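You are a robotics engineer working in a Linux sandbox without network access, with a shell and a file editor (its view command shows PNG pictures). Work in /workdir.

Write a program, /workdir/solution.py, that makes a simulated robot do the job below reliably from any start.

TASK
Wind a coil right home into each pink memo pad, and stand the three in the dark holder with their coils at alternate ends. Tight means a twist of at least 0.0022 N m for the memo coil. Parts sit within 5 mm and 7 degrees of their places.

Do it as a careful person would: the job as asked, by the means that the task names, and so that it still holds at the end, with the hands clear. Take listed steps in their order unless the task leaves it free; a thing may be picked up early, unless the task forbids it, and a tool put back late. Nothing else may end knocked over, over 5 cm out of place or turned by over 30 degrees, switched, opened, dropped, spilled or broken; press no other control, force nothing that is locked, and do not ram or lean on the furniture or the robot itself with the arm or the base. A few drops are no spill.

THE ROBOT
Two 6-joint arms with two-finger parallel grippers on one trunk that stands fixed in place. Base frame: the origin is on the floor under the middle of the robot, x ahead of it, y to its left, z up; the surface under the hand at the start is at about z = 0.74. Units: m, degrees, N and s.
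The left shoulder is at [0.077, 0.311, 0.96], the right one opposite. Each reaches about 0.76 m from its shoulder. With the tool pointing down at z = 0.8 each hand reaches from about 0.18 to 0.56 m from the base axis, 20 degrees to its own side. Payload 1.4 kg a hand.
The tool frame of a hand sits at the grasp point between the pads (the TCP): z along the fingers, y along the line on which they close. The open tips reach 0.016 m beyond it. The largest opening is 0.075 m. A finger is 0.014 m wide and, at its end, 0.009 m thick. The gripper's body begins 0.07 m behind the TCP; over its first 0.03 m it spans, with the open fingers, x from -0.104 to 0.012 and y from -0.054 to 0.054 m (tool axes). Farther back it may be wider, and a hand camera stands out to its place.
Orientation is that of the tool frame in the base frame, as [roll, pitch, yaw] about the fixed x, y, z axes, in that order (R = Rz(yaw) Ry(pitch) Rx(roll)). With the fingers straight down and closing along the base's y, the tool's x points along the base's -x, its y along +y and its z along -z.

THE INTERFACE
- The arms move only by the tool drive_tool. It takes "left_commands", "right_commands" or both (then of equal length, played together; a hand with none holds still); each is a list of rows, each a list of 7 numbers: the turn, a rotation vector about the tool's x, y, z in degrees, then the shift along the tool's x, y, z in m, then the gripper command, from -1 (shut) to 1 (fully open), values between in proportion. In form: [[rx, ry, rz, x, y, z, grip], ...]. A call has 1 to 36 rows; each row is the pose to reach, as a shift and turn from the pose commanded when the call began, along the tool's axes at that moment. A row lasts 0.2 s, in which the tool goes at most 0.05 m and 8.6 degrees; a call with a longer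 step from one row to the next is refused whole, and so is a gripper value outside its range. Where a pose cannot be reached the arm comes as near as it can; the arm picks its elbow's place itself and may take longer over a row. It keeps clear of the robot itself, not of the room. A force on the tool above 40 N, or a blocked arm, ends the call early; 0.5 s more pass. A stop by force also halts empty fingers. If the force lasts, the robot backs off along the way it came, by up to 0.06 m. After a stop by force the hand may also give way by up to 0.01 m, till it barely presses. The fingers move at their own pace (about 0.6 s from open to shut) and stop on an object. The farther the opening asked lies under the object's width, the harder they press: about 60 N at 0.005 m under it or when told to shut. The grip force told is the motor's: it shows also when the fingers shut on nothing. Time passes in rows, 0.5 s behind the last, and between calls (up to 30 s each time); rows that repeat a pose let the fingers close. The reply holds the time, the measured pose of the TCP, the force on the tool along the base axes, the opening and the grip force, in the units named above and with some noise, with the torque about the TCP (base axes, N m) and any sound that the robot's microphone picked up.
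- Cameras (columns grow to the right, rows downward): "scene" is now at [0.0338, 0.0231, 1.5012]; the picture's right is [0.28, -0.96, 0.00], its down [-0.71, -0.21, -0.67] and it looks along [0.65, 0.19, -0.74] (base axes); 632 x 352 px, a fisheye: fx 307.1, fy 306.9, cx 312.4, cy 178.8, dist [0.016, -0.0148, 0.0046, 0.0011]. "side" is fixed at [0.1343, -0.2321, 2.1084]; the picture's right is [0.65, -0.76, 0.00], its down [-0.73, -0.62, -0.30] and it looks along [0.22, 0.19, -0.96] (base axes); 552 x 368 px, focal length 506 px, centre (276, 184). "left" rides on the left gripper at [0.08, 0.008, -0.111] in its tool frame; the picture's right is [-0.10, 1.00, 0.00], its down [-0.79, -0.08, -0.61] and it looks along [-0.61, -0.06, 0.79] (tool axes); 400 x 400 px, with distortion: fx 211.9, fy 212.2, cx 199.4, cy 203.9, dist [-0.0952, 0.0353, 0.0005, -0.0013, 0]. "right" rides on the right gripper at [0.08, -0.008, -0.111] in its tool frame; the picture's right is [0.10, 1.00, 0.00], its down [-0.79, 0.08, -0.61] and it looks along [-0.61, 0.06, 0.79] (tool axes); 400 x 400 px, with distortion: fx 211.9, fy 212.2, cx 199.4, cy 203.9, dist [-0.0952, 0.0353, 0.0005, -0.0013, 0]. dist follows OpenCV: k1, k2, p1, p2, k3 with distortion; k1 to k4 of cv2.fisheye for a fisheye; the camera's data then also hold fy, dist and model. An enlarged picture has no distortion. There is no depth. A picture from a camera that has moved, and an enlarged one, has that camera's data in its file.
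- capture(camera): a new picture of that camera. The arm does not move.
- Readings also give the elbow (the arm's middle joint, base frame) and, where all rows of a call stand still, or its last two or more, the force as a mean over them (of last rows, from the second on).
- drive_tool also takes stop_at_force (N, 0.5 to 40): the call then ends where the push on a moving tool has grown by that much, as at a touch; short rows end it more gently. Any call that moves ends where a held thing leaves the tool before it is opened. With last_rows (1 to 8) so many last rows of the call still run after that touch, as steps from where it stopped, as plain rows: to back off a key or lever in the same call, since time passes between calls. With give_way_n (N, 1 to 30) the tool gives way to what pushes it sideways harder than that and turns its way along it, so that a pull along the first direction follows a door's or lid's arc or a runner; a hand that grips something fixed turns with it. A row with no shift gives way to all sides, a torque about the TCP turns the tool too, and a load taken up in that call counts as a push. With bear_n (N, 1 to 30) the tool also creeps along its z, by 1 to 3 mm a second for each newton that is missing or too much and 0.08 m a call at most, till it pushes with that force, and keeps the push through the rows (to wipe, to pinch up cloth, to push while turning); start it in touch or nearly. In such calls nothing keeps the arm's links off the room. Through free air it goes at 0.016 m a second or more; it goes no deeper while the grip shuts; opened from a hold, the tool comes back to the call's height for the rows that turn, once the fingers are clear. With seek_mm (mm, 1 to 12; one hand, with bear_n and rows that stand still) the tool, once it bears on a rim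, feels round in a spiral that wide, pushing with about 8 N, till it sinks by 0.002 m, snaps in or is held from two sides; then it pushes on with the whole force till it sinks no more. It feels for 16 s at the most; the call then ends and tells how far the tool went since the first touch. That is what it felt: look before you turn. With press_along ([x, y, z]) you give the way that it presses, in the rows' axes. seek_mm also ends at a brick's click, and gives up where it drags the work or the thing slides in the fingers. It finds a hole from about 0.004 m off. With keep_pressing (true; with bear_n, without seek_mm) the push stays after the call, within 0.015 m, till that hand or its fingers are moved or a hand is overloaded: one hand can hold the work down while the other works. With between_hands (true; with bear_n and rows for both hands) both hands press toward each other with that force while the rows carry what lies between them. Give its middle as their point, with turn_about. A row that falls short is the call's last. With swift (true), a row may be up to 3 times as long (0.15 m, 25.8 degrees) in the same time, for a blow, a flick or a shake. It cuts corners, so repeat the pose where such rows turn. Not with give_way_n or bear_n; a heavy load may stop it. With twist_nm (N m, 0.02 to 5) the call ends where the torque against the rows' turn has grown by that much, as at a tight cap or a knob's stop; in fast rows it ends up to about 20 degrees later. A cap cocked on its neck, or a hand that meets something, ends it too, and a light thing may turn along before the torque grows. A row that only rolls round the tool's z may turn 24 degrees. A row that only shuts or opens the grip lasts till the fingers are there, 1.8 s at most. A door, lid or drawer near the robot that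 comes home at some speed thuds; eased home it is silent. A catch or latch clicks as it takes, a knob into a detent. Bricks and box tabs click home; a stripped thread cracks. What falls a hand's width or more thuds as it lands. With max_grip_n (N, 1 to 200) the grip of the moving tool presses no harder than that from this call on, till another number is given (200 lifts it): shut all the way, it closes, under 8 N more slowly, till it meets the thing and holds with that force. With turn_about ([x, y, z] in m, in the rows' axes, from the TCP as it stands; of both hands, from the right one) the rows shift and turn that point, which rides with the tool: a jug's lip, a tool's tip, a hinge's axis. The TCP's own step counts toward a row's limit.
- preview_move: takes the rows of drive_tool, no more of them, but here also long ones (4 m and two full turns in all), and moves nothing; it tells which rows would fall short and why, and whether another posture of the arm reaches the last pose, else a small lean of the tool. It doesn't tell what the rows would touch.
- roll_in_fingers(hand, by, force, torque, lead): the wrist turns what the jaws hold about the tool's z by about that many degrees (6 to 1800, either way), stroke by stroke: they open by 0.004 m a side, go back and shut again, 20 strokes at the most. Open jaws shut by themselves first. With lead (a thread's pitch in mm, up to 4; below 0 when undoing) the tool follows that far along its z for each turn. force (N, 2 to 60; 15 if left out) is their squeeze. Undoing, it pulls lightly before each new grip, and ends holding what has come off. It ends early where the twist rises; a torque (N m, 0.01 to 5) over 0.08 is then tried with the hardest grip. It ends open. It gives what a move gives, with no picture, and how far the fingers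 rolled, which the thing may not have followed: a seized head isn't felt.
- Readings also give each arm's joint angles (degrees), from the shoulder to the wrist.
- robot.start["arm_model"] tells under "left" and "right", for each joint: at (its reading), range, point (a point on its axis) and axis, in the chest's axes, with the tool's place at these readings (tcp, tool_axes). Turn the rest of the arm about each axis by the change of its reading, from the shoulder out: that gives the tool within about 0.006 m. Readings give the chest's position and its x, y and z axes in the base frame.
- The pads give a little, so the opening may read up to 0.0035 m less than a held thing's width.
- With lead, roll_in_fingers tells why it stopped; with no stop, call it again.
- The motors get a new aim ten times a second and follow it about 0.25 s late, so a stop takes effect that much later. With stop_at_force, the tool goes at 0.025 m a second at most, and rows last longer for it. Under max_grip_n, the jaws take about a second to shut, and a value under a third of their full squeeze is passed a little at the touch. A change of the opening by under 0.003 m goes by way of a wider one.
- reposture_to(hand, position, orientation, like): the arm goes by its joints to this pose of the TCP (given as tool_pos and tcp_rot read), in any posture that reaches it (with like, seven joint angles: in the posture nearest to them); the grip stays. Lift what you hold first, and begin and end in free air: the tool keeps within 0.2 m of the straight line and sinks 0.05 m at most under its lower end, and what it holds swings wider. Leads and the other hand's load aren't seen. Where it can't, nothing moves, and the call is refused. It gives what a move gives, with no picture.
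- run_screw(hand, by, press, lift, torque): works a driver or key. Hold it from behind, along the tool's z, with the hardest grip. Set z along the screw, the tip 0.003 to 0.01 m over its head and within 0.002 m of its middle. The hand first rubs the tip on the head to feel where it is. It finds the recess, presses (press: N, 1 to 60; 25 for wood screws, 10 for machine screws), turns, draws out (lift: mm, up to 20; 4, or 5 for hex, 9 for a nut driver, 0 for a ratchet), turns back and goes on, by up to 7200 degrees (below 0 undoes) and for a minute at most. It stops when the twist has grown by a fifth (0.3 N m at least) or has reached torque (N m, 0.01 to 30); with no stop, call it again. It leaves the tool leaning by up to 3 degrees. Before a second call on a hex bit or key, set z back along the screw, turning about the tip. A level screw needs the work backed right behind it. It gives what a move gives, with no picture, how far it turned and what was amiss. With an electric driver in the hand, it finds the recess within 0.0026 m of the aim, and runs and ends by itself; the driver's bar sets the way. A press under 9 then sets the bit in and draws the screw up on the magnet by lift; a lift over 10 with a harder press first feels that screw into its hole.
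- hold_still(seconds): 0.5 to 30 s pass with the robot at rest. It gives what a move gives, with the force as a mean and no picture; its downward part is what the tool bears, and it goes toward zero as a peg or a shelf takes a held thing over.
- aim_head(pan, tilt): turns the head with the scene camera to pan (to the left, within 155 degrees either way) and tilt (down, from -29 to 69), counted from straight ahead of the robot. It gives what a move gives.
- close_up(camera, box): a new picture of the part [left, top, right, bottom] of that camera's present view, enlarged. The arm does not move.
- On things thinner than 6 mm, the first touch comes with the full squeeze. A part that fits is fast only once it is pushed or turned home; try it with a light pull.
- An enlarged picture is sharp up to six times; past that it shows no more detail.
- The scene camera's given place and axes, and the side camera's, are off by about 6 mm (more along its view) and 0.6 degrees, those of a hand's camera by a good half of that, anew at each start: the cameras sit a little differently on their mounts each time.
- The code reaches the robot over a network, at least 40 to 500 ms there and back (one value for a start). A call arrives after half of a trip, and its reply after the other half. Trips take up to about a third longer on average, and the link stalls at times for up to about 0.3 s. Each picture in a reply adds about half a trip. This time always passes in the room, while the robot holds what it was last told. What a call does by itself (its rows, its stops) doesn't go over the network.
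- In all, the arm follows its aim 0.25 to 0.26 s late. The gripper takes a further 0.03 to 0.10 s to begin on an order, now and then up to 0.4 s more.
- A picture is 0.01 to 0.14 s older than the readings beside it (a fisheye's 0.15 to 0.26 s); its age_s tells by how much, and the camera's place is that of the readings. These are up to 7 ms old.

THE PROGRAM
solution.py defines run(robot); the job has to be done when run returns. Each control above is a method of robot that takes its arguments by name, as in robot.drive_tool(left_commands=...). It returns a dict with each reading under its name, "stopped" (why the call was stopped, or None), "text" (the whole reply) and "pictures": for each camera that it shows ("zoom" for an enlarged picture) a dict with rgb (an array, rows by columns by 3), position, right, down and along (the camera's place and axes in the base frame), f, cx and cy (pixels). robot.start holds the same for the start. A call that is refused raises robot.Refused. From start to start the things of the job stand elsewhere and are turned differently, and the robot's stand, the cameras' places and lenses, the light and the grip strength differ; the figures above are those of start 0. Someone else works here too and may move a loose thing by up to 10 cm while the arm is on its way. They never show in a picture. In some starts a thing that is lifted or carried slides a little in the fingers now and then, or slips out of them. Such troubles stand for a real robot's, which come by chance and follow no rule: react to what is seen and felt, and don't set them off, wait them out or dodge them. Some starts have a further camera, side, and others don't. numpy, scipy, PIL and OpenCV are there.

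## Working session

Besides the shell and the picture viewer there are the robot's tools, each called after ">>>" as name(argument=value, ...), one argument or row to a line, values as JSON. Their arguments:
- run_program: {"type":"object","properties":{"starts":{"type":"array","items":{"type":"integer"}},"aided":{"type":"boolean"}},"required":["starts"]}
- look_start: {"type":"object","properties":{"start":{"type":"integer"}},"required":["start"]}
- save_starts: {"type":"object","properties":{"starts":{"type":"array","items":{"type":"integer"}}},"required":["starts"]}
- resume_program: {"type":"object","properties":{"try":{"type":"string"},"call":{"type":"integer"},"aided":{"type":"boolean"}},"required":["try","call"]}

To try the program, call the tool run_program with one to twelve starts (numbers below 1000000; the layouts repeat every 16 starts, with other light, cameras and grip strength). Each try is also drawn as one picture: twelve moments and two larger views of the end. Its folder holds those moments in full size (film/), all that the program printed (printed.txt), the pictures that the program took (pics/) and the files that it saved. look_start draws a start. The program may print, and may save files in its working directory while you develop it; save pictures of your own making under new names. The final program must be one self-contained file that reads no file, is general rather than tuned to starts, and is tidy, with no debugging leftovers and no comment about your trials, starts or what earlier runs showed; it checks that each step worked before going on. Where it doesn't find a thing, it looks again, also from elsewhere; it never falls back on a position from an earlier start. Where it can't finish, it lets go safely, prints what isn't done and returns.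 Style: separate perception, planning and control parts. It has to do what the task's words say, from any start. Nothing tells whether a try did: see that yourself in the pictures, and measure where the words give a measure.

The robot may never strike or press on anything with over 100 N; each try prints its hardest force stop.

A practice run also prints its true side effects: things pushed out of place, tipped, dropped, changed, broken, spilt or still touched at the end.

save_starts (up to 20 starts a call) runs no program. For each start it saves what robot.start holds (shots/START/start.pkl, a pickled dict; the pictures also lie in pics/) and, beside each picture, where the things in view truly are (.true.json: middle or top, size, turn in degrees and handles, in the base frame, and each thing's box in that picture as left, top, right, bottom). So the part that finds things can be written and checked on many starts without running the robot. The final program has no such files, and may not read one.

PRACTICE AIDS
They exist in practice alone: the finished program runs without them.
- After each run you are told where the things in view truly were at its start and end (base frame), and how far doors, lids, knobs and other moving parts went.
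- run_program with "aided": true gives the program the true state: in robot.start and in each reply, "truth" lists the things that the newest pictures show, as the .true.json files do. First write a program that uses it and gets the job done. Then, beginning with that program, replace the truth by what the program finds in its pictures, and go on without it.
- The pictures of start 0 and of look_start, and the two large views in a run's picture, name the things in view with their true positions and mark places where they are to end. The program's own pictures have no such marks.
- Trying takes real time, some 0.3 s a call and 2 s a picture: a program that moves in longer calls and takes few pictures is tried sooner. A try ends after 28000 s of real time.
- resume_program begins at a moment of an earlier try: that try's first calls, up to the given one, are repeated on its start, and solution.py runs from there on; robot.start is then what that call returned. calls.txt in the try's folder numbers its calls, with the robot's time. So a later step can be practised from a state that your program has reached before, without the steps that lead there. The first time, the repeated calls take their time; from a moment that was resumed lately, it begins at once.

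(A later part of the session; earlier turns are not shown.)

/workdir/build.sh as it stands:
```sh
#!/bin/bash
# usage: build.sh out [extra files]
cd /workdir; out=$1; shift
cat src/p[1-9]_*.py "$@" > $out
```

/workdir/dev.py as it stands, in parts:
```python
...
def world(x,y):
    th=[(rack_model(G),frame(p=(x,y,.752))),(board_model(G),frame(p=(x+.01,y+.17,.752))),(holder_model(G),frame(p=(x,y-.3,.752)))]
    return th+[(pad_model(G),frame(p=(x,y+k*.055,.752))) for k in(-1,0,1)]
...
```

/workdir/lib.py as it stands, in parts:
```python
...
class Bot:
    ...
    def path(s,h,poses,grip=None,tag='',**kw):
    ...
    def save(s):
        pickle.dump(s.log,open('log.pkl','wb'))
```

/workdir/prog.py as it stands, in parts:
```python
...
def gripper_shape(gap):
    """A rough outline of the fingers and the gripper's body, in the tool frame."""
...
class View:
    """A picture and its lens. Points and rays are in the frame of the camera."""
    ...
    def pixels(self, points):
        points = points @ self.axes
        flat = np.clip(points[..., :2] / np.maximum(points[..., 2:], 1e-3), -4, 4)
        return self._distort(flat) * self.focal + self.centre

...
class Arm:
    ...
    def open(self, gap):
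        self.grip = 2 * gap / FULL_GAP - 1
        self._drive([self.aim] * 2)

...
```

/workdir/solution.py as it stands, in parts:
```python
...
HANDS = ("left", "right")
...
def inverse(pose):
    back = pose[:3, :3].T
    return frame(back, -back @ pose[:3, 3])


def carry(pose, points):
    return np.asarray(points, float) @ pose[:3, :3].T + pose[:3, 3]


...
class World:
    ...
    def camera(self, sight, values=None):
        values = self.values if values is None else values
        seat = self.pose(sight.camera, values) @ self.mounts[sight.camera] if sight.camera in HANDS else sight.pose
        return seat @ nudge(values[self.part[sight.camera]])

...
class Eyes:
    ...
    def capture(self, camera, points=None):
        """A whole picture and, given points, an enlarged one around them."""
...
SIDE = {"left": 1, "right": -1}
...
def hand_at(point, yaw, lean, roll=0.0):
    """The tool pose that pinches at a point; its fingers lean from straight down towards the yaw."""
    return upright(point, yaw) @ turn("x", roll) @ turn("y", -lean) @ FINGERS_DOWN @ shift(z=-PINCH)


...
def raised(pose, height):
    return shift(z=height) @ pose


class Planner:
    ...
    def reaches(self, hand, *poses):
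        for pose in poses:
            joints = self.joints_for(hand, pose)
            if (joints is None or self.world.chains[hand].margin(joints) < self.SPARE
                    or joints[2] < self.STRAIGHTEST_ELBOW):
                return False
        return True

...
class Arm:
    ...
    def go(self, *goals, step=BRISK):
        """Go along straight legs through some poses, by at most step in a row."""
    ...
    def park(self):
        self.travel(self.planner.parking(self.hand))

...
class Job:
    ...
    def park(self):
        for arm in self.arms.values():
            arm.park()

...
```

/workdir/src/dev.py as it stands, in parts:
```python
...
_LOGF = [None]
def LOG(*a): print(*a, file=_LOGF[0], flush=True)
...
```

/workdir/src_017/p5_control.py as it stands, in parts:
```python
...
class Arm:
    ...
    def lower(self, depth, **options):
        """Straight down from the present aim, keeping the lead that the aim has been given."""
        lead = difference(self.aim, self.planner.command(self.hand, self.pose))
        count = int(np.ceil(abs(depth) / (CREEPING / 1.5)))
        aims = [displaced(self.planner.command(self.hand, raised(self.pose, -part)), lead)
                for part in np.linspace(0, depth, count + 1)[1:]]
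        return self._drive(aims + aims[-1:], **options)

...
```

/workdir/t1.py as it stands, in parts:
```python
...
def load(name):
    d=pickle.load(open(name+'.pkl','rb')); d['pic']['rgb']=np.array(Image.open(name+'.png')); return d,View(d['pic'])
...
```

```bash
cd /workdir && for s in 2 14 15 26 21 20; do echo "== $s"; awk '/^tipping/{f=1} f' runs/025_start$s/log.txt | grep "^tipping\|drive" | cut -c1-150 | head -7; done; echo; tail -8 runs/025_start20/log.txt | cut -c1-150
```

```text
== 2
tipping left 1.0 [0.34 0.06 0.74] -9.999999999999998 [   0.25    0.05    0.75 -167.32   10.72   -1.75]
      drive left 2 deg [ 0.08 -0.22 -0.01] mm [1.23 0.03 2.14] [-0.03 -0.02 -0.04] 0.028 
      drive left 28 deg [-0.01  0.14  0.11] mm [-2.15 -0.81  5.45] [ 0.5 -1.1  0.1] 0.028 
      drive left 9 deg [ 0.36  0.5  -0.16] mm [-0.67 -0.64 35.2 ] [ 0.5  0.4 -0.3] 0.028 
      drive left 7 deg [ 0.36  0.5  -0.16] mm [-0.67 -0.54 35.2 ] [-0.8  0.   0.3] 0.028 
      drive left 8 deg [-0.   -0.01  0.  ] mm [ 1.41 -0.55 -1.07] [-0.3 -0.4 -0.3] 0.028 
      drive left 27 deg [-0.04 -0.22  0.04] mm [ 0.89  0.28 -0.46] [-0.27  0.06 -0.05] 0.028 
== 14
tipping left 1.0 [0.35 0.06 0.74] -9.999999999999998 [   0.26   -0.05    0.74 -138.28    9.48   -1.8 ]
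      drive left 2 deg [-0.    0.86  0.07] mm [-1.2   0.49  1.38] [-0.03  0.06  0.06] 0.0282 
      drive left 24 deg [0.19 0.58 0.16] mm [-2.02 -0.3   3.18] [-0.3  0.2  0.5] 0.0282 
      drive left 9 deg [0.37 0.26 0.29] mm [-2.    2.3  41.35] [0.4 0.3 0. ] 0.0282 
      drive left 8 deg [0.37 0.26 0.29] mm [-2.    2.4  41.35] [ 0.4 -0.5  0.3] 0.0282 
      drive left 8 deg [ 0.   -0.01 -0.1 ] mm [-0.44 -0.17 -3.18] [ 0.3 -0.7 -0.7] 0.0282 
      drive left 23 deg [-0.35  0.08 -0.23] mm [ 0.7   0.29 -3.72] [-0.89 -0.41 -0.52] 0.0282 
== 15
tipping left 1.0 [0.29 0.06 0.74] 0.0 [   0.22    0.02    0.75 -121.18   10.32   -1.8 ]
      drive left 2 deg [-0.15 -0.13 -0.07] mm [-0.86  0.11 -0.75] [ 0.07 -0.13  0.  ] 0.0282 
      drive left 22 deg [ 0.08 -0.18  0.29] mm [-1.28  1.19 13.03] [ 0.  -0.3  0.7] 0.0282 
      drive left 2 deg [ 0.12 -0.09  0.27] mm [-1.48  1.29 12.63] [-0.4 -0.8  0.9] 0.0282 
      drive left 8 deg [ 0.09 -0.05 -0.2 ] mm [ 1.32  1.97 -2.79] [ 0.8 -0.2 -0.6] 0.0282 
      drive left 20 deg [-0.23 -0.01 -0.59] mm [ 1.3   1.66 -5.55] [-0.83  0.19 -0.02] 0.0282 
      drive right 4 deg [ 0.04  0.08 -0.14] mm [-0.46  0.17  0.29] [-0.22  0.13  0.25] 0.0223 
== 26
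tipping left 1.0 [0.3  0.06 0.74] 0.0 [   0.23    0.03    0.75 -122.4     9.45   -1.91]
      drive left 2 deg [ 0.09 -0.48  0.26] mm [ 0.09 -0.42  0.8 ] [-0.53 -0.17  0.01] 0.0278 
      drive left 22 deg [ 0.26 -0.03  0.06] mm [-0.29 -0.43 12.43] [-0.8 -0.5 -0.2] 0.0278 
      drive left 2 deg [ 0.26 -0.03  0.06] mm [-0.39 -0.33 12.43] [-0.4  0.2  0.9] 0.0278 
      drive left 8 deg [ 0.06  0.08 -0.02] mm [ 0.72  0.58 -2.41] [ 0.6  0.6 -0.1] 0.0278 
      drive left 20 deg [-0.34 -0.39 -0.29] mm [ 0.62  2.15 -1.01] [-0.44 -0.01 -0.49] 0.0278 
      drive right 4 deg [ 0.09 -0.03 -0.19] mm [ 0.69 -0.94  0.61] [-0.76  0.07 -0.27] 0.0752 
== 21
tipping left -1.0 [0.35 0.1  0.74] 170.0 [ 0.39  0.11  0.75 34.38  9.7   2.17]
      drive left 2 deg [ 0.31 -0.05  0.04] mm [-1.86  0.11  0.24] [-0.41 -0.28 -0.2 ] 0.0282 
      drive left 18 deg [-0.22  0.28 -0.21] mm [-2.69 -0.52  1.67] [ 0.  -0.3  0.2] 0.0282 
      drive left 10 deg [ 0.37 -0.82  0.14] mm [-0.31  0.31  6.44] [-4.6 -1.9 14.1] 0.0278 
      drive left 2 deg [-0.19 -1.62 -0.61] mm [ 4.29 -3.09  5.84] [-3.74 -2.21 13.04] 0.0119 
      drive left 22 deg [ 13.45 -18.01  83.28] mm [ 18.91 121.21  16.38] [3.  7.6 2.9] 0.0 stopped in row 14 (left hand): the force on the tool passed
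      drive left 2 deg [ 1.59 -1.38  1.27] mm [3.7 7.5 3.8] [ 1.68 12.13  8.01] 0.0266 
== 20

      drive right 2 deg [-0.2   0.09 -0.03] mm [-0.8 -1.2 -0.1] [ 0.93  0.74 -0.5 ] 0.0278 
      drive right 8 deg [ 0.26 -0.17 -0.06] mm [  0.77   0.14 -35.98] [-0.1  0.1 -0.5] 0.0278 
      drive right 8 deg [ 0.38 -0.33  0.07] mm [ -1.63  -0.76 -30.18] [ 0.8  0.7 -1.1] 0.0278 
      drive left 4 deg [-0.04 -0.12  0.1 ] mm [ 0.2   1.11 -0.83] [-0.07 -0.25 -0.26] 0.0224 
      drive right 21 deg [-15.14   2.3  -52.69] mm [  72.07  478.05 -133.92] [ 1.1  0.6 -1.4] 0.0278 
      drive right 18 deg [-1.48  1.22 -0.09] mm [-3.83 -2.45 14.98] [-1.5  0.8 -0.1] 0.0278 
      drive left 4 deg [-0.04 -0.12 -0.  ] mm [ 0.5   0.61 -1.33] [-0.37  0.18 -0.03] 0.0224 
      drive right 4 deg [-0.18  0.22 -0.03] mm [-0.73 -0.45  1.88] [0.14 0.2  0.14] 0.0278 
```

```bash
cd /workdir && cat > ph.py <<'EOF'
"""ph.py PREFIX : phase of each coil in its pad right after 'home' and at the end"""
import sys,re,glob
for f in sorted(glob.glob(f'/workdir/runs/{sys.argv[1]}*/log.txt')):
    homes=0; hist={}
    for l in open(f):
        if l.startswith('   home'): homes+=1
        if 'truth' in l:
            th=re.findall(r'(pad|coil) \[([-\d.]+), ([-\d.]+), ([-\d.]+)\] y([-\d.]+) t(\d+)',l)
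            pads=[tuple(map(float,t[1:])) for t in th if t[0]=='pad']; coils=[tuple(map(float,t[1:])) for t in th if t[0]=='coil']
            if len(pads)==3 and len(coils)==3:
                for k in range(min(homes,3)):
                    c=coils[k]; p=min(pads,key=lambda p:abs(((p[0]-c[0])**2+(p[1]-c[1])**2+(p[2]-c[2])**2)**.5-0.0455))
                    if p[4]<10: hist.setdefault(k,[]).append(int((c[3]-p[3]+180)%360-180))
    print(f.split('/')[-2],"  ".join("%d->%d"%(v[0],v[-1]) for v in hist.values()))
EOF
python3 ph.py 019; python3 ph.py 021; python3 ph.py 025
```

```text
019_start12 
019_start13 
019_start14 
019_start15 
019_start16 
019_start17 
019_start18 
019_start19 
019_start20 
019_start21 
019_start22 
019_start23 
021_start36 -70->-70  -69->-70  -70->-70
021_start37 -68->-68  -69->-69  -70->-70
021_start38 -69->-69  -70->-70  -70->-69
021_start39 -66->-66  -67->-68  -70->-70
021_start40 -69->-70  -69->-64  -70->-70
021_start41 -70->-69  -70->-70  -69->-70
021_start42 -64->-64  -71->-70  -69->-70
021_start43 -67->-68  -70->-70  -30->-30
021_start44 -79->-80  -70->-70  -39->-39
021_start45 -69->-69  -68->-68  -70->-69
021_start46 -69->-69  -70->-70  -70->-70
021_start47 -70->-70  -69->-69  -70->-71
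025_start0 -78->-79  -69->-69  -31->-31
025_start10 -70->-70  -70->-69  -70->-70
025_start13 -68->82  -70->-70  -70->-70
025_start14 -68->-68  -69->-69  -69->-69
025_start15 -68->-68  -70->-70  -70->-70
025_start17 -79->-79  -68->-64  -70->-69
025_start2 -69->-69  -69->-69  -62->-62
025_start20 -70->-70  -70->-70  -70->-69
025_start21 -70->-70  -65->40  -69->-6
025_start26 -68->-68  -69->-69  -69->-69
025_start28 -80->-79  -69->40  -69->-69
025_start3 -70->-70  -70->-64  -69->-69
```

```bash
cd /workdir && cat > ph2.py <<'EOF'
"""ph2.py RUN k : log lines round each change of a coil's true phase after it was home"""
import sys,re
k=int(sys.argv[2]); homes=0; last=None; buf=[]
for l in open(f'/workdir/runs/{sys.argv[1]}/log.txt'):
    if l.startswith('bind'): homes+=1
    if re.match(r'(bind|take|tipping|passing|   home|   wind|   down|   in slot|   entry|      drive)',l): buf.append(l.rstrip()[:120])
    if 'truth' in l and homes>k:
        th=re.findall(r'(pad|coil) \[([-\d.]+), ([-\d.]+), ([-\d.]+)\] y([-\d.]+) t(\d+)',l)
        pads=[tuple(map(float,t[1:])) for t in th if t[0]=='pad']; coils=[tuple(map(float,t[1:])) for t in th if t[0]=='coil']
        if len(pads)==3 and len(coils)==3:
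            c=coils[k]; p=pads[k]
            ph=(c[3]-p[3]+180)%360-180
            if last is not None and abs(ph-last)>=2 and c[2]-p[2]<0.0125 and lastz<0.0125:
                print("\n".join(buf[-int(sys.argv[3]):])); print("  ====>",last,ph,p,c)
            last=ph; lastz=c[2]-p[2]; buf=[]
EOF
for r in 021_start40 025_start17 025_start3; do echo "## $r"; python3 ph2.py $r 1 7; done
```

```text
## 021_start40
      drive right 11 deg [-0.19 -0.44 -0.08] mm [ 0.63 -0.64  0.69] [-0.9  0.3  0. ] 0.028
      drive right 2 deg [-0.2  -0.34 -0.06] mm [ 0.87 -0.4   0.17] [-1.4 -1.2  0. ] 0.028
      drive right 2 deg [-0.04 -0.03 -0.1 ] mm [-0.03 -0.9  -0.63] [-0.46 -0.31 -0.09] 0.0076
      drive right 10 deg [-0.11  0.08  0.12] mm [-0.54 -0.17 -1.55] [ 0.8  0.8 -1.2] 0.0076
      drive right 16 deg [0.03 0.1  0.21] mm [-0.71  1.1  -0.36] [ 0.3 -0.2 -0.4] 0.0075
  ====> -69.0 -67.0 (0.376, -0.218, 0.821, 180.0, 1.0) (0.42, -0.218, 0.833, 113.0, 1.0)
## 025_start17
   wind 219 22 180
      drive left 26 deg [-0.   -0.12  0.08] mm [1.04 0.96 0.93] [-1.7  0.3  0. ] 0.028
      drive left 2 deg [ 0.04 -0.04  0.  ] mm [0.54 1.06 0.63] [ 0.   -0.24  0.12] 0.0141
      drive left 26 deg [0.03 0.01 0.32] mm [0.42 1.42 0.34] [0.  0.9 0.9] 0.0137
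      drive left 2 deg [0.03 0.01 0.42] mm [ 0.32  1.32 -0.06] [ 0.58 -0.24  0.37] 0.0279
  ====> -57.0 -69.0 (0.516, 0.03, 0.781, -1.0, 0.0) (0.472, 0.03, 0.792, -70.0, 0.0)
      drive right 11 deg [-0.1  -0.06 -0.28] mm [ 1.27 -0.01  1.13] [ 0.7 -0.1  1.3] 0.0283
      drive right 2 deg [-0.1  -0.06 -0.18] mm [ 1.06 -0.26  1.  ] [ 0.3  1.1 -0.8] 0.0283
      drive right 2 deg [-0.2  -0.08 -0.18] mm [ 0.96 -0.56 -0.1 ] [-0.17 -0.09 -0.02] 0.0077
      drive right 10 deg [-0.13  0.17  0.05] mm [ 0.64 -0.15 -2.07] [ 0.5 -0.5 -1.3] 0.0077
      drive right 17 deg [-0.01  0.02  0.37] mm [ 0.99 -0.25  0.54] [ 0.4 -0.8 -0.1] 0.0077
  ====> -68.0 -66.0 (0.378, -0.267, 0.822, -180.0, 1.0) (0.422, -0.267, 0.833, 114.0, 1.0)
## 025_start3
      drive right 11 deg [ 0.11  0.11 -0.17] mm [0.6  0.01 0.49] [ 0.4 -0.5 -0.1] 0.0278
      drive right 2 deg [ 0.01  0.1  -0.17] mm [0.3  0.31 0.09] [-0.14 -0.32  0.49] 0.0077
      drive right 10 deg [-0.12  0.19  0.14] mm [-0.72 -0.21 -1.96] [-0.3 -0.6 -0.4] 0.0077
      drive right 16 deg [-0.12  0.09  0.14] mm [-1.96 -0.53 -1.05] [ 0.6 -0.2 -1. ] 0.0077
  ====> -70.0 -65.0 (0.371, -0.169, 0.818, 179.0, 0.0) (0.415, -0.17, 0.83, 114.0, 0.0)
```

```bash
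cd /workdir && cat > ph3.py <<'EOF'
"""ph3.py PREFIX : every backward turn (>=1.5 deg) of a coil that was home"""
import sys,re,glob
n=0
for f in sorted(glob.glob(f'/workdir/runs/{sys.argv[1]}*/log.txt')):
    hist={0:[],1:[],2:[]}; ctx=''
    for l in open(f):
        if re.match(r'(bind|take|tipping|   home|   wind)',l): ctx=re.sub(r'\s+',' ',l.rstrip())[:48]
        if 'truth' in l:
            th=re.findall(r'(pad|coil) \[([-\d.]+), ([-\d.]+), ([-\d.]+)\] y([-\d.]+) t(\d+)',l)
            pads=[tuple(map(float,t[1:])) for t in th if t[0]=='pad']; coils=[tuple(map(float,t[1:])) for t in th if t[0]=='coil']
            if len(pads)==3 and len(coils)==3:
                for k in range(3):
                    c,p=coils[k],pads[k]
                    if p[4]<10 and abs(((p[0]-c[0])**2+(p[1]-c[1])**2)**.5-.044)<.003 and c[2]-p[2]<0.0135:
                        hist[k].append(((c[3]-p[3]+180)%360-180,ctx))
    for k,h in hist.items():
        if not h: continue
        n+=1; best=h[0][0]; 
        for ph,ctx in h:
            if ph-best>=2.5: print(f.split('/')[-2],k,best,'->',ph,ctx); best=ph
            best=min(best,ph)
        if -67<h[-1][0]<-55: print(f.split('/')[-2],k,'seq',[int(p) for p,_ in h[:6]],[c for _,c in h[:4]])
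print(n,'coils')
EOF
for r in 019 020 021 025; do python3 ph3.py $r; done 2>&1 | cut -c1-190
```

```text
019_start14 2 -70.0 -> -66.0  wind 89 -31 210
019_start14 2 seq [-9, -70, -66, -66, -66, -66] [' wind 513 289 210', ' wind 289 89 210', ' wind 89 -31 210', 'take pad 1 left [ 0. 0. 0.04 -0. 10. 0. ]']
019_start15 0 seq [-64, -64, -64, -64, -64, -64] [' wind 334 130 200', ' wind 130 -4 200', 'bind coil 2 pad 2 (15, 90, -130)', 'bind coil 2 pad 2 (15, 90, -130)']
019_start18 2 seq [-61, -61, -61, -61, -61, -61] [' wind 325 122 200', ' wind 122 -59 200', 'take pad 1 right [ 0. 0. 0.04 -0. 25. 0. ]', 'take pad 1 right [ 0. 0. 0.04 -0. 25. 0. ]']
019_start19 1 -69.0 -> -65.0 take pad 2 right [ 0. 0. 0.04 180. 10. 0. ]
019_start19 1 seq [-68, -68, -68, -68, -68, -68] [' wind 358 171 200', ' wind 171 -2 200', 'bind coil 3 pad 3 (15, 90, -130)', 'bind coil 3 pad 3 (15, 90, -130)']
36 coils
020_start26 2 seq [-14, -67, -66, -67, -67, -67] [' wind 490 267 210', ' wind 267 81 210', ' wind 81 -7 210', ' wind -7 -8 210']
26 coils
021_start39 0 seq [-66, -66, -66, -66, -66, -66] [' wind 354 160 200', ' wind 160 -1 200', ' wind -1 -5 200', 'bind coil 2 pad 2 Strokes(lean=15, first=80, las']
021_start40 1 -70.0 -> -67.0 take pad 2 right [ 0. 0. 0.04 180. 10. 0. ]
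021_start40 1 -67.0 -> -64.0 take pad 2 right [ 0. 0. 0.04 180. 10. 0. ]
021_start40 1 seq [-70, -69, -69, -69, -69, -69] [' wind 337 117 200', ' wind 117 -11 200', ' wind -11 -9 200', 'bind coil 3 pad 3 Strokes(lean=15, first=80, las']
021_start42 0 seq [13, -64, -64, -64, -64, -64] [' wind 501 289 200', ' wind 289 91 200', ' wind 91 2 200', ' wind 2 4 200']
36 coils
025_start17 1 -69.0 -> -66.0 take pad 2 right [ 0. 0. 0.04 180. 10. 0. ]
025_start17 1 seq [-57, -69, -68, -68, -68, -68] [' wind 758 219 180', ' wind 219 22 180', ' wind 22 -47 180', 'bind coil 3 pad 3 Strokes(lean=15, first=80, las']
025_start2 2 seq [-62, -62, -62, -62, -62, -62] [' wind 359 182 200', ' wind 182 17 200', ' wind 17 -55 200', 'take pad 1 right [ 0. 0. 0.04 -0. 25. 0. ]']
025_start21 1 seq [-65, -65, -65, -65, -65, -65] [' wind 352 160 200', ' wind 160 -15 200', ' wind -15 -79 200', 'bind coil 3 pad 3 Strokes(lean=15, first=90, las']
025_start21 2 -69.0 -> -4.0 tipping left -1.0 [0.35 0.1 0.74] 170.0 [ 0.39 0
025_start3 1 -70.0 -> -65.0 take pad 2 right [ 0. 0. 0.04 180. 10. 0. ]
025_start3 1 seq [-70, -70, -70, -70, -70, -70] [' wind 341 124 200', ' wind 124 -16 200', ' wind -16 -8 200', 'bind coil 3 pad 3 Strokes(lean=15, first=90, las']
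36 coils
```

```bash
cd /workdir && awk '/^bind coil 3/{f=1} f&&/wind 289 89/{g=1} g' runs/019_start14/log.txt | grep -v "   fit\|observe\|capture\|   plain\|   coil \[" | head -22 | sed -E 's/truth.*(pad \[[^;]*;) coil[^;]*;[^;]*;( coil[^;]*)/truth \1 \2/' | cut -c1-150; ls runs/019_start14; ls runs/*/tape.pkl | cut -d/ -f2 | tr '\n' ' '
```

```text
   wind 289 89 210
      drive left 29 deg [-0.07 -0.   -1.  ] mm [ 0.57 -0.17  0.36] [-1.   1.  -0.1] 0.0278 
      drive left 2 deg [-0.25  0.4  -0.79] mm [-0.63 -0.87  0.06] [-0.8   0.33  0.13] 0.0136 
      drive left 30 deg [ 0.76 -0.25  0.22] mm [0.51 3.67 0.78] [-0.1  1.8  1.8] 0.0139 
      drive left 2 deg [ 0.62  0.43 -0.29] mm [-1.09  2.07  0.88] [-1.99  0.38  0.93] 0.0278 
      #286 close_up {'camera': 'left', 'box': [163, 107, 275, 219]}
        truth pad [0.516, 0.184, 0.781] y0.0 t2 f0.752;  coil [0.472, 0.183, 0.793] y-70.0 t2 f0.754
   see pad 3 deg [-0.92 -0.04 -0.2 ] mm [-0.07 -0.22  0.01]
   see coil 3 deg [ -0.12   1.12 -29.98] mm [-0.02 -0.07 -0.64]
   coil on thread deg [ -0.21   0.05 -30.21] mm [-0.04  0.    1.96]
   wind 89 -31 210
      drive left 30 deg [-0.25  0.05 -0.79] mm [ 0.91 -1.01 -0.13] [-0.1  0.4  0.7] 0.0278 
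      drive left 2 deg [-0.12  0.53 -0.86] mm [-0.59 -0.71 -0.13] [-0.74  0.4   0.09] 0.014 
      drive left 30 deg [ 2.08 -1.16 -0.17] mm [ 5.62  6.97 -0.25] [ 0.4  4.1 -0.4] 0.0102 
      drive left 2 deg [-2.15  1.1   0.06] mm [-2.9 -6.1  0.4] [-0.82  0.95 -0.48] 0.0285 
      #292 close_up {'camera': 'left', 'box': [164, 112, 268, 216]}
        truth pad [0.516, 0.185, 0.781] y0.0 t0 f0.752;  coil [0.472, 0.185, 0.792] y-66.0 t0 f0.754
   see pad 3 deg [-2.53 -0.13  0.11] mm [-0.05  0.13 -0.02]
   see coil 3 deg [  0.26  -0.08 -10.  ] mm [-0.16  0.02 -0.49]
   coil on thread deg [  0.07   0.11 -40.21] mm [-0.2   0.03  1.47]
   wind -31 -54 210
      drive left 4 deg [ 0.18  0.03 -0.36] mm [-1.66 -0.58 -1.84] [ 0.5 -0.4 -1.2] 0.0285 
calls.txt
film.png
log.txt
printed.txt
snaps.pkl
solution.py
tape.pkl
015_start10 016_start10 017_start0 017_start10 018_start0 018_start1 018_start10 018_start11 018_start2 018_start3 018_start4 018_start5 018_start6 018_start7 018_start8 018_start9 019_start12 019_start13 019_start14 019_start15 019_start16 019_start17 019_start18 019_start19 019_start20 019_start21 019_start22 019_start23 020_start25 020_start27 020_start28 020_start29 020_start30 020_start31 020_start32 020_start33 020_start35 021_start37 021_start39 021_start42 025_start14 025_start15 025_start20 025_start21 025_start26 
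```

```bash
cd /workdir && awk '/^bind coil 3/{f=1} f' runs/025_start14/log.txt | grep -v "   fit\|observe\|capture\|close_up\|   plain\|   coil \[" | awk '/^take pad/{exit} {print}' | sed -E 's/truth.*(pad \[[^;]*;) coil[^;]*;[^;]*;( coil[^;]*)/truth \1 \2/' | cut -c1-130 > /tmp/o.txt; n=$(grep -n "^bind" /tmp/o.txt | sed -n 2p | cut -d: -f1); head -1 /tmp/o.txt; grep "truth\|wind\|^bind\|home" /tmp/o.txt | cut -c1-110 | tail -26; sed -n "$((n-16)),$((n))p" /tmp/o.txt
```

```text
bind coil 3 pad 3 Strokes(lean=15, first=90, last=-120)
bind coil 3 pad 3 Strokes(lean=15, first=90, last=-120)
        truth pad [0.515, 0.185, 0.781] y0.0 t0 f0.752;  coil [0.575, 0.3, 0.79] y-90.0 t0 f0.752
        truth pad [0.515, 0.185, 0.781] y0.0 t0 f0.752;  coil [0.572, 0.299, 0.872] y-89.0 t1 f0.834
        truth pad [0.515, 0.185, 0.781] y0.0 t0 f0.752;  coil [0.47, 0.185, 0.859] y-70.0 t1 f0.821
        truth pad [0.515, 0.185, 0.781] y0.0 t0 f0.752;  coil [0.471, 0.185, 0.85] y-69.0 t1 f0.812
        truth pad [0.513, 0.185, 0.781] y1.0 t0 f0.752;  coil [0.469, 0.184, 0.842] y132.0 t0 f0.804
        truth pad [0.513, 0.185, 0.781] y1.0 t0 f0.752;  coil [0.469, 0.184, 0.842] y132.0 t0 f0.804
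        truth pad [0.512, 0.185, 0.781] y1.0 t0 f0.752;  coil [0.468, 0.184, 0.829] y-137.0 t0 f0.791
   wind 2434 1776 210
        truth pad [0.509, 0.185, 0.781] y1.0 t0 f0.752;  coil [0.465, 0.184, 0.816] y-46.0 t0 f0.778
   wind 1776 1136 210
        truth pad [0.506, 0.185, 0.781] y1.0 t0 f0.752;  coil [0.463, 0.184, 0.802] y44.0 t0 f0.764
   wind 1136 498 210
        truth pad [0.507, 0.184, 0.781] y0.0 t2 f0.752;  coil [0.463, 0.183, 0.798] y-159.0 t2 f0.76
   wind 498 286 210
        truth pad [0.507, 0.184, 0.781] y0.0 t4 f0.752;  coil [0.463, 0.183, 0.794] y-9.0 t4 f0.755
   wind 286 80 210
bind coil 3 pad 3 Strokes(lean=15, first=90, last=-120)
        truth pad [0.472, 0.185, 0.781] y-1.0 t0 f0.752;  coil [0.428, 0.186, 0.792] y-70.0 t0 f0.754
        truth pad [0.472, 0.185, 0.781] y-1.0 t0 f0.752;  coil [0.428, 0.186, 0.792] y-70.0 t0 f0.754
        truth pad [0.482, 0.184, 0.781] y0.0 t1 f0.752;  coil [0.438, 0.184, 0.792] y-69.0 t1 f0.754
   wind 91 6 210
        truth pad [0.48, 0.186, 0.781] y-2.0 t0 f0.752;  coil [0.436, 0.187, 0.792] y-71.0 t0 f0.754
   wind 6 6 210
        truth pad [0.477, 0.186, 0.781] y-2.0 t0 f0.752;  coil [0.433, 0.187, 0.792] y-71.0 t0 f0.754
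   home 10
   coil on thread deg [ -0.08   0.12 -60.41] mm [-0.15 -0.06  8.56]
   wind 498 286 210
      drive left 29 deg [ 0.    0.49 -0.76] mm [-1.64 -0.3  -1.01] [-0.7  0.1  0.5] 0.028 
      drive left 2 deg [-0.19  0.7  -0.6 ] mm [-2.34 -1.3  -0.61] [0.07 0.03 0.06] 0.0135 
      drive left 30 deg [ 1.85 -0.32  0.8 ] mm [1.7  6.21 2.13] [0.2 2.1 3.3] 0.0134 
      drive left 2 deg [ 0.06  1.01 -0.09] mm [-4.5  0.7  0.5] [-1.36  1.82  6.46] 0.0273 
        truth pad [0.507, 0.184, 0.781] y0.0 t4 f0.752;  coil [0.463, 0.183, 0.794] y-9.0 t4 f0.755
   see pad 3 deg [ 2.5   0.15 -0.55] mm [-0.55  0.57  0.03]
   see coil 3 deg [-0.22 -0.34 -0.02] mm [0.09 0.11 0.08]
   coil on thread deg [-0.34  0.03 89.59] mm [-0.07  0.05  4.26]
   wind 286 80 210
      drive left 29 deg [-2.18  0.26 -1.28] mm [-1.23 -7.56 -1.65] [-0.8  0.7  0.5] 0.0275 
      drive left 2 deg [-0.26  0.52 -0.18] mm [-2.33 -0.16 -0.75] [-0.6 -0.2 -0.8] 0.0275 
      drive left 2 deg [-0.15  0.71 -0.02] mm [-2.63  0.34 -0.15] [-0.17 -0.01 -0.17] 0.0001 
      drive left 2 deg [-0.15  0.71 -0.02] mm [-2.83  0.34 -0.25] [ 0.02 -0.31  0.04] 0.0286 
      drive left 8 deg [ 0.14  0.57 -0.04] mm [-2.76  0.14 -2.07] [0.6 0.  0. ] 0.0286 
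bind coil 3 pad 3 Strokes(lean=15, first=90, last=-120)
```

```bash
cd /workdir && awk '/^tipping/{f=1} f' runs/025_start13/log.txt | grep -v "   fit\|observe\|capture\|close_up\|   plain\|   coil \[" | sed -E 's/truth *(pad \[[^;]*;)[^;]*;[^;]*;( coil[^;]*).*/truth \1 \2/' | cut -c1-130 | awk '!/drive/ || NR<9 || /0\.01[0-9]+ *$/ && $3>8' | head -36; for s in 0 3 10 17 28; do grep -h "^tipping" runs/025_start$s/log.txt | cut -c1-90; done
```

```text
tipping right 1.0 [ 0.3  -0.1   0.74] -170.0 [  0.32  -0.23   0.75 -63.46   9.83  -1.74]
      drive right 2 deg [-0.12 -0.33 -0.24] mm [-0.35 -0.39 -0.53] [-0.22  0.2  -0.16] 0.0281 
      drive right 14 deg [0.06 0.08 0.17] mm [-0.79  1.85 -0.68] [0.  0.5 0.8] 0.0281 
        truth pad [0.341, -0.177, 0.746] y26.0 t90 f0.74;  coil [0.306, -0.207, 0.747] y26.0 t90 f0.738
   see pad 1 deg [-0.53  0.6   0.04] mm [0.81 1.19 1.67]
      drive right 9 deg [-0.13 -0.01  0.09] mm [-0.27  1.45  0.7 ] [ 0.1 -0.1  0.3] 0.0281 
      drive right 2 deg [-0.04  0.04 -0.01] mm [-0.58  1.45  0.51] [-0.7  0.8  1.1] 0.0281 
      drive right 2 deg [ 0.01 -0.05 -0.09] mm [0.12 0.75 0.31] [0.16 0.07 0.07] 0.0136 
      drive right 36 deg [ 0.05 -0.29 -0.17] mm [-0.34  0.51  0.49] [ 0.  -1.1  0. ] 0.0136 
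        truth pad [0.289, -0.072, 0.749] y-171.0 t90 f0.74;  coil [0.33, -0.053, 0.755] y-170.0 t90 f0.745
        truth pad [0.289, -0.072, 0.746] y-170.0 t90 f0.74;  coil [0.331, -0.053, 0.747] y-170.0 t90 f0.738
        truth pad [0.289, -0.072, 0.746] y-170.0 t90 f0.74;  coil [0.331, -0.053, 0.747] y-171.0 t90 f0.738
        truth pad [0.289, -0.072, 0.746] y-170.0 t90 f0.74;  coil [0.331, -0.053, 0.747] y-171.0 t90 f0.738
        truth pad [0.289, -0.072, 0.746] y-170.0 t90 f0.74;  coil [0.331, -0.053, 0.747] y-171.0 t90 f0.738
   see pad 1 deg [ 0.23 -1.34  0.19] mm [-2.22  5.86 -0.48]
        truth pad [0.289, -0.072, 0.746] y-170.0 t90 f0.74;  coil [0.331, -0.053, 0.747] y-171.0 t90 f0.738
   see pad 1 deg [-1.41 -0.09  0.17] mm [ 0.41 -0.63  1.48]
      drive right 25 deg [-0.27  0.03 -0.03] mm [ 0.9  -0.36 -0.57] [-1.3 -0.1 -0.7] 0.0135 
        truth pad [0.375, -0.067, 0.781] y38.0 t1 f0.751;  coil [0.34, -0.094, 0.795] y121.0 t1 f0.756
        truth pad [0.376, -0.065, 0.769] y38.0 t1 f0.74;  coil [0.341, -0.092, 0.784] y120.0 t1 f0.745
        truth pad [0.376, -0.065, 0.769] y38.0 t0 f0.74;  coil [0.341, -0.093, 0.784] y120.0 t0 f0.746
        truth pad [0.376, -0.065, 0.769] y38.0 t0 f0.74;  coil [0.341, -0.093, 0.784] y120.0 t0 f0.746
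        truth pad [0.376, -0.065, 0.769] y38.0 t0 f0.74;  coil [0.341, -0.093, 0.784] y120.0 t0 f0.746
   see pad 1 deg [-0.17 -0.15  2.1 ] mm [ 2.33  3.25 -3.58]
passing left [0.3  0.02 0.74] -59.99999999999999
take pad 1 left [ 0.    0.    0.04 -0.   10.    0.  ]
        truth pad [0.376, -0.065, 0.769] y38.0 t0 f0.74;  coil [0.341, -0.093, 0.784] y120.0 t0 f0.746
   see pad 1 deg [-0.59 -0.77  1.31] mm [ 1.7  -3.38  6.68]
        truth pad [0.376, -0.065, 0.769] y38.0 t0 f0.74;  coil [0.341, -0.093, 0.784] y120.0 t0 f0.746
passing left [0.3  0.02 0.74] -59.99999999999999
take pad 1 left [ 0.    0.    0.04 -0.   10.    0.  ]
        truth pad [0.376, -0.065, 0.769] y38.0 t0 f0.74;  coil [0.341, -0.093, 0.784] y120.0 t0 f0.746
   see pad 1 deg [0.55 1.07 4.76] mm [ 1.89 -2.84 -2.48]
        truth pad [0.376, -0.065, 0.769] y38.0 t0 f0.74;  coil [0.341, -0.093, 0.784] y120.0 t0 f0.746
passing left [0.3  0.02 0.74] -59.99999999999999
take pad 1 left [ 0.    0.    0.04 -0.   10.    0.  ]
tipping left -1.0 [0.34 0.1  0.74] 170.0 [ 0.36 -0.03  0.75 61.1   9.83 -0.59]
tipping left 1.0 [0.35 0.06 0.74] -9.999999999999998 [   0.29   -0.12    0.75 -114.17    9
tipping right -1.0 [ 0.34 -0.1   0.74] 0.0 [ 0.32  0.04  0.75 90.24  9.46 -0.32]
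tipping left -1.0 [0.35 0.1  0.74] 170.0 [ 0.38  0.15  0.75 49.11  9.94  1.22]
```

```bash
cd /workdir && ./build.sh solution.py src/dev.py && cat >> solution.py <<'EOF'
def run(robot):
    _LOGF[0] = open("log.txt", "w")
    j = Job(robot); j.park()
    robot.aim_head(pan=0, tilt=55)
    shown = 0
    for hand in HANDS:
        arm = j.arms[hand]
        for lean in (5, 30):
            for y in (0.0, SIDE[hand] * 0.1):
                for x in (0.24, 0.27, 0.30, 0.33):
                    row = ""
                    for yaw in range(-150, 151, 30):
                        pose = hand_at((x, y, 0.748), yaw, lean)
                        if not j.planner.reaches(hand, pose): row += " "; continue
                        rows = []
                        for p in (raised(pose, 0.14), pose):
                            s = inverse(arm.aim) @ p
                            rows.append([*Rotation.from_matrix(s[:3, :3]).as_rotvec(degrees=True).tolist(), *s[:3, 3].tolist(), 1.0])
                        r = robot.preview_move(**{hand + "_commands": rows})
                        ok = "short" not in r["text"] or "no row" in r["text"].lower()
                        if shown < 1 or (shown < 3 and not ok): LOG(list(r.keys()), r["text"]); shown += 1
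                        row += "#" if ok else "."
                        LOG("RAW", hand, lean, x, y, yaw, r["text"][:300].replace("\n", " "))
                    LOG("MAP", hand, lean, y, x, row)
    arm = j.arms["right"]
    arm.go(hand_at((0.36, -0.1, 0.95), 0, 0)); arm.go(hand_at((0.36, -0.02, 0.95), 90, 35))
    arm.open(0.028)
    l = j.arms["left"]
    for k, pose in enumerate((hand_at((0.36, -0.02, 0.95), 90, 35, 40), hand_at((0.36, -0.02, 0.95), 90, 35, -40))):
        try: arm.go(pose)
        except Trouble as t: LOG(t); continue
        s = j.eyes.capture("scene", carry(arm.pose, [(-0.12, 0, -0.15), (0.12, 0, -0.15), (0, 0, 0.03)]))
        _pk.dump((s.views[-1].__dict__, inverse(j.world.camera(s)) @ arm.pose), open("side%d.pkl" % k, "wb"))
EOF
```

```text
(no output)
```

>>> run_program(
  starts=[0],
  aided=true,
)

```text
start 0: the program ran to its end; ended at 34 s after 246 calls; force stops 0; side effects: none; picture: runs/026_start0/film.png
truly, at the start (base frame, m): punched memo pad middle [0.515, -0.025, 0.781], turned 0.0 degrees; punched memo pad middle [0.515, 0.03, 0.781], turned 0.0 degrees; punched memo pad middle [0.515, 0.085, 0.781], turned 0.0 degrees; memo coil middle [0.475, 0.2, 0.79], turned -90.0 degrees; memo coil middle [0.525, 0.2, 0.79], turned -90.0 degrees; memo coil middle [0.575, 0.2, 0.79], turned -90.0 degrees
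truly, at the end (base frame, m): punched memo pad middle [0.515, -0.025, 0.781], turned 0.0 degrees; punched memo pad middle [0.515, 0.03, 0.781], turned 0.0 degrees; punched memo pad middle [0.515, 0.085, 0.781], turned 0.0 degrees; memo coil middle [0.475, 0.2, 0.79], turned -90.0 degrees; memo coil middle [0.525, 0.2, 0.79], turned -90.0 degrees; memo coil middle [0.575, 0.2, 0.79], turned -90.0 degrees
```

```bash
cd /workdir && cp final_v1.py solution.py && grep -v "^RAW\|^MAP\|drive" runs/026_start0/log.txt | cut -c1-400 | head; grep "^RAW" runs/026_start0/log.txt | cut -d' ' -f7- | sed -E 's/[0-9.]+/N/g' | sort | uniq -c | sort -rn | head -5 | cut -c1-330; python3 - <<'EOF'
import pickle, numpy as np, cv2
from prog import *
from PIL import Image
ims=[]
import os
for k in (0,1):
    f=f'runs/026_start0/side{k}.pkl'
    if not os.path.exists(f): continue
    d,T=pickle.load(open(f,'rb')); v=View.__new__(View); v.__dict__=d
    s=900/v.size[0]; im=cv2.resize(np.clip(v.rgb*1.6,0,255).astype(np.uint8),None,fx=s,fy=s,interpolation=cv2.INTER_CUBIC)
    g=gripper_shape(0.028)
    for lo,hi in zip(g.low,g.high):
        for y in (lo[1],hi[1]):
            P=np.array([(lo[0],y,lo[2]),(hi[0],y,lo[2]),(hi[0],y,hi[2]),(lo[0],y,hi[2])])
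            cv2.polylines(im,[((v.pixels(carry(T,P))+.5)*s).astype(np.int32)],True,(255,255,0) if y>0 else (0,255,255),1)
    ims.append(im)
Image.fromarray(np.hstack(ims)).save('/tmp/m1.png')
EOF
```

```text
['stopped', 'text', 'left hand would fall short', 'truth', 'pictures'] left hand would fall short: row 2 (row 2: the arm would meet the robot's body; short by 0.065 m and 0.0 degrees; no clear posture reaches the last pose from here; it does with the tool turned by [-15.0, 26.0, 0.0] degrees about the base axes)
['stopped', 'text', 'left hand would fall short', 'truth', 'pictures'] left hand would fall short: row 2 (row 2: the arm would meet the robot's body; short by 0.062 m and 0.0 degrees; no clear posture reaches the last pose from here; it does with the tool turned by [15.0, 26.0, -3.0] degrees about the base axes)
['stopped', 'text', 'left hand would fall short', 'truth', 'pictures'] left hand would fall short: row 2 (row 2: the arm would meet the robot's body; short by 0.006 m and 0.0 degrees; no clear posture reaches the last pose from here; it does with the tool turned by [-4.0, 14.0, -1.0] degrees about the base axes)
    169 every row is in reach
     15 right hand would fall short: row N (row N: the arm would meet the robot's body; short by N m and N degrees; no clear posture reaches the last pose from here; it does with the tool turned by [-N, N, N] degrees about the base axes)
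     10 right hand would fall short: row N (row N: the arm would meet the robot's body; short by N m and N degrees; no clear posture reaches the last pose from here; it does with the tool turned by [-N, N, -N] degrees about the base axes)
      9 left hand would fall short: row N (row N: the arm would meet the robot's body; short by N m and N degrees; no clear posture reaches the last pose from here; it does with the tool turned by [-N, N, -N] degrees about the base axes)
      8 right hand would fall short: row N (row N: the arm would meet the robot's body; short by N m and N degrees; no clear posture reaches the last pose from here; it does with the tool turned by [N, N, N] degrees about the base axes)
```

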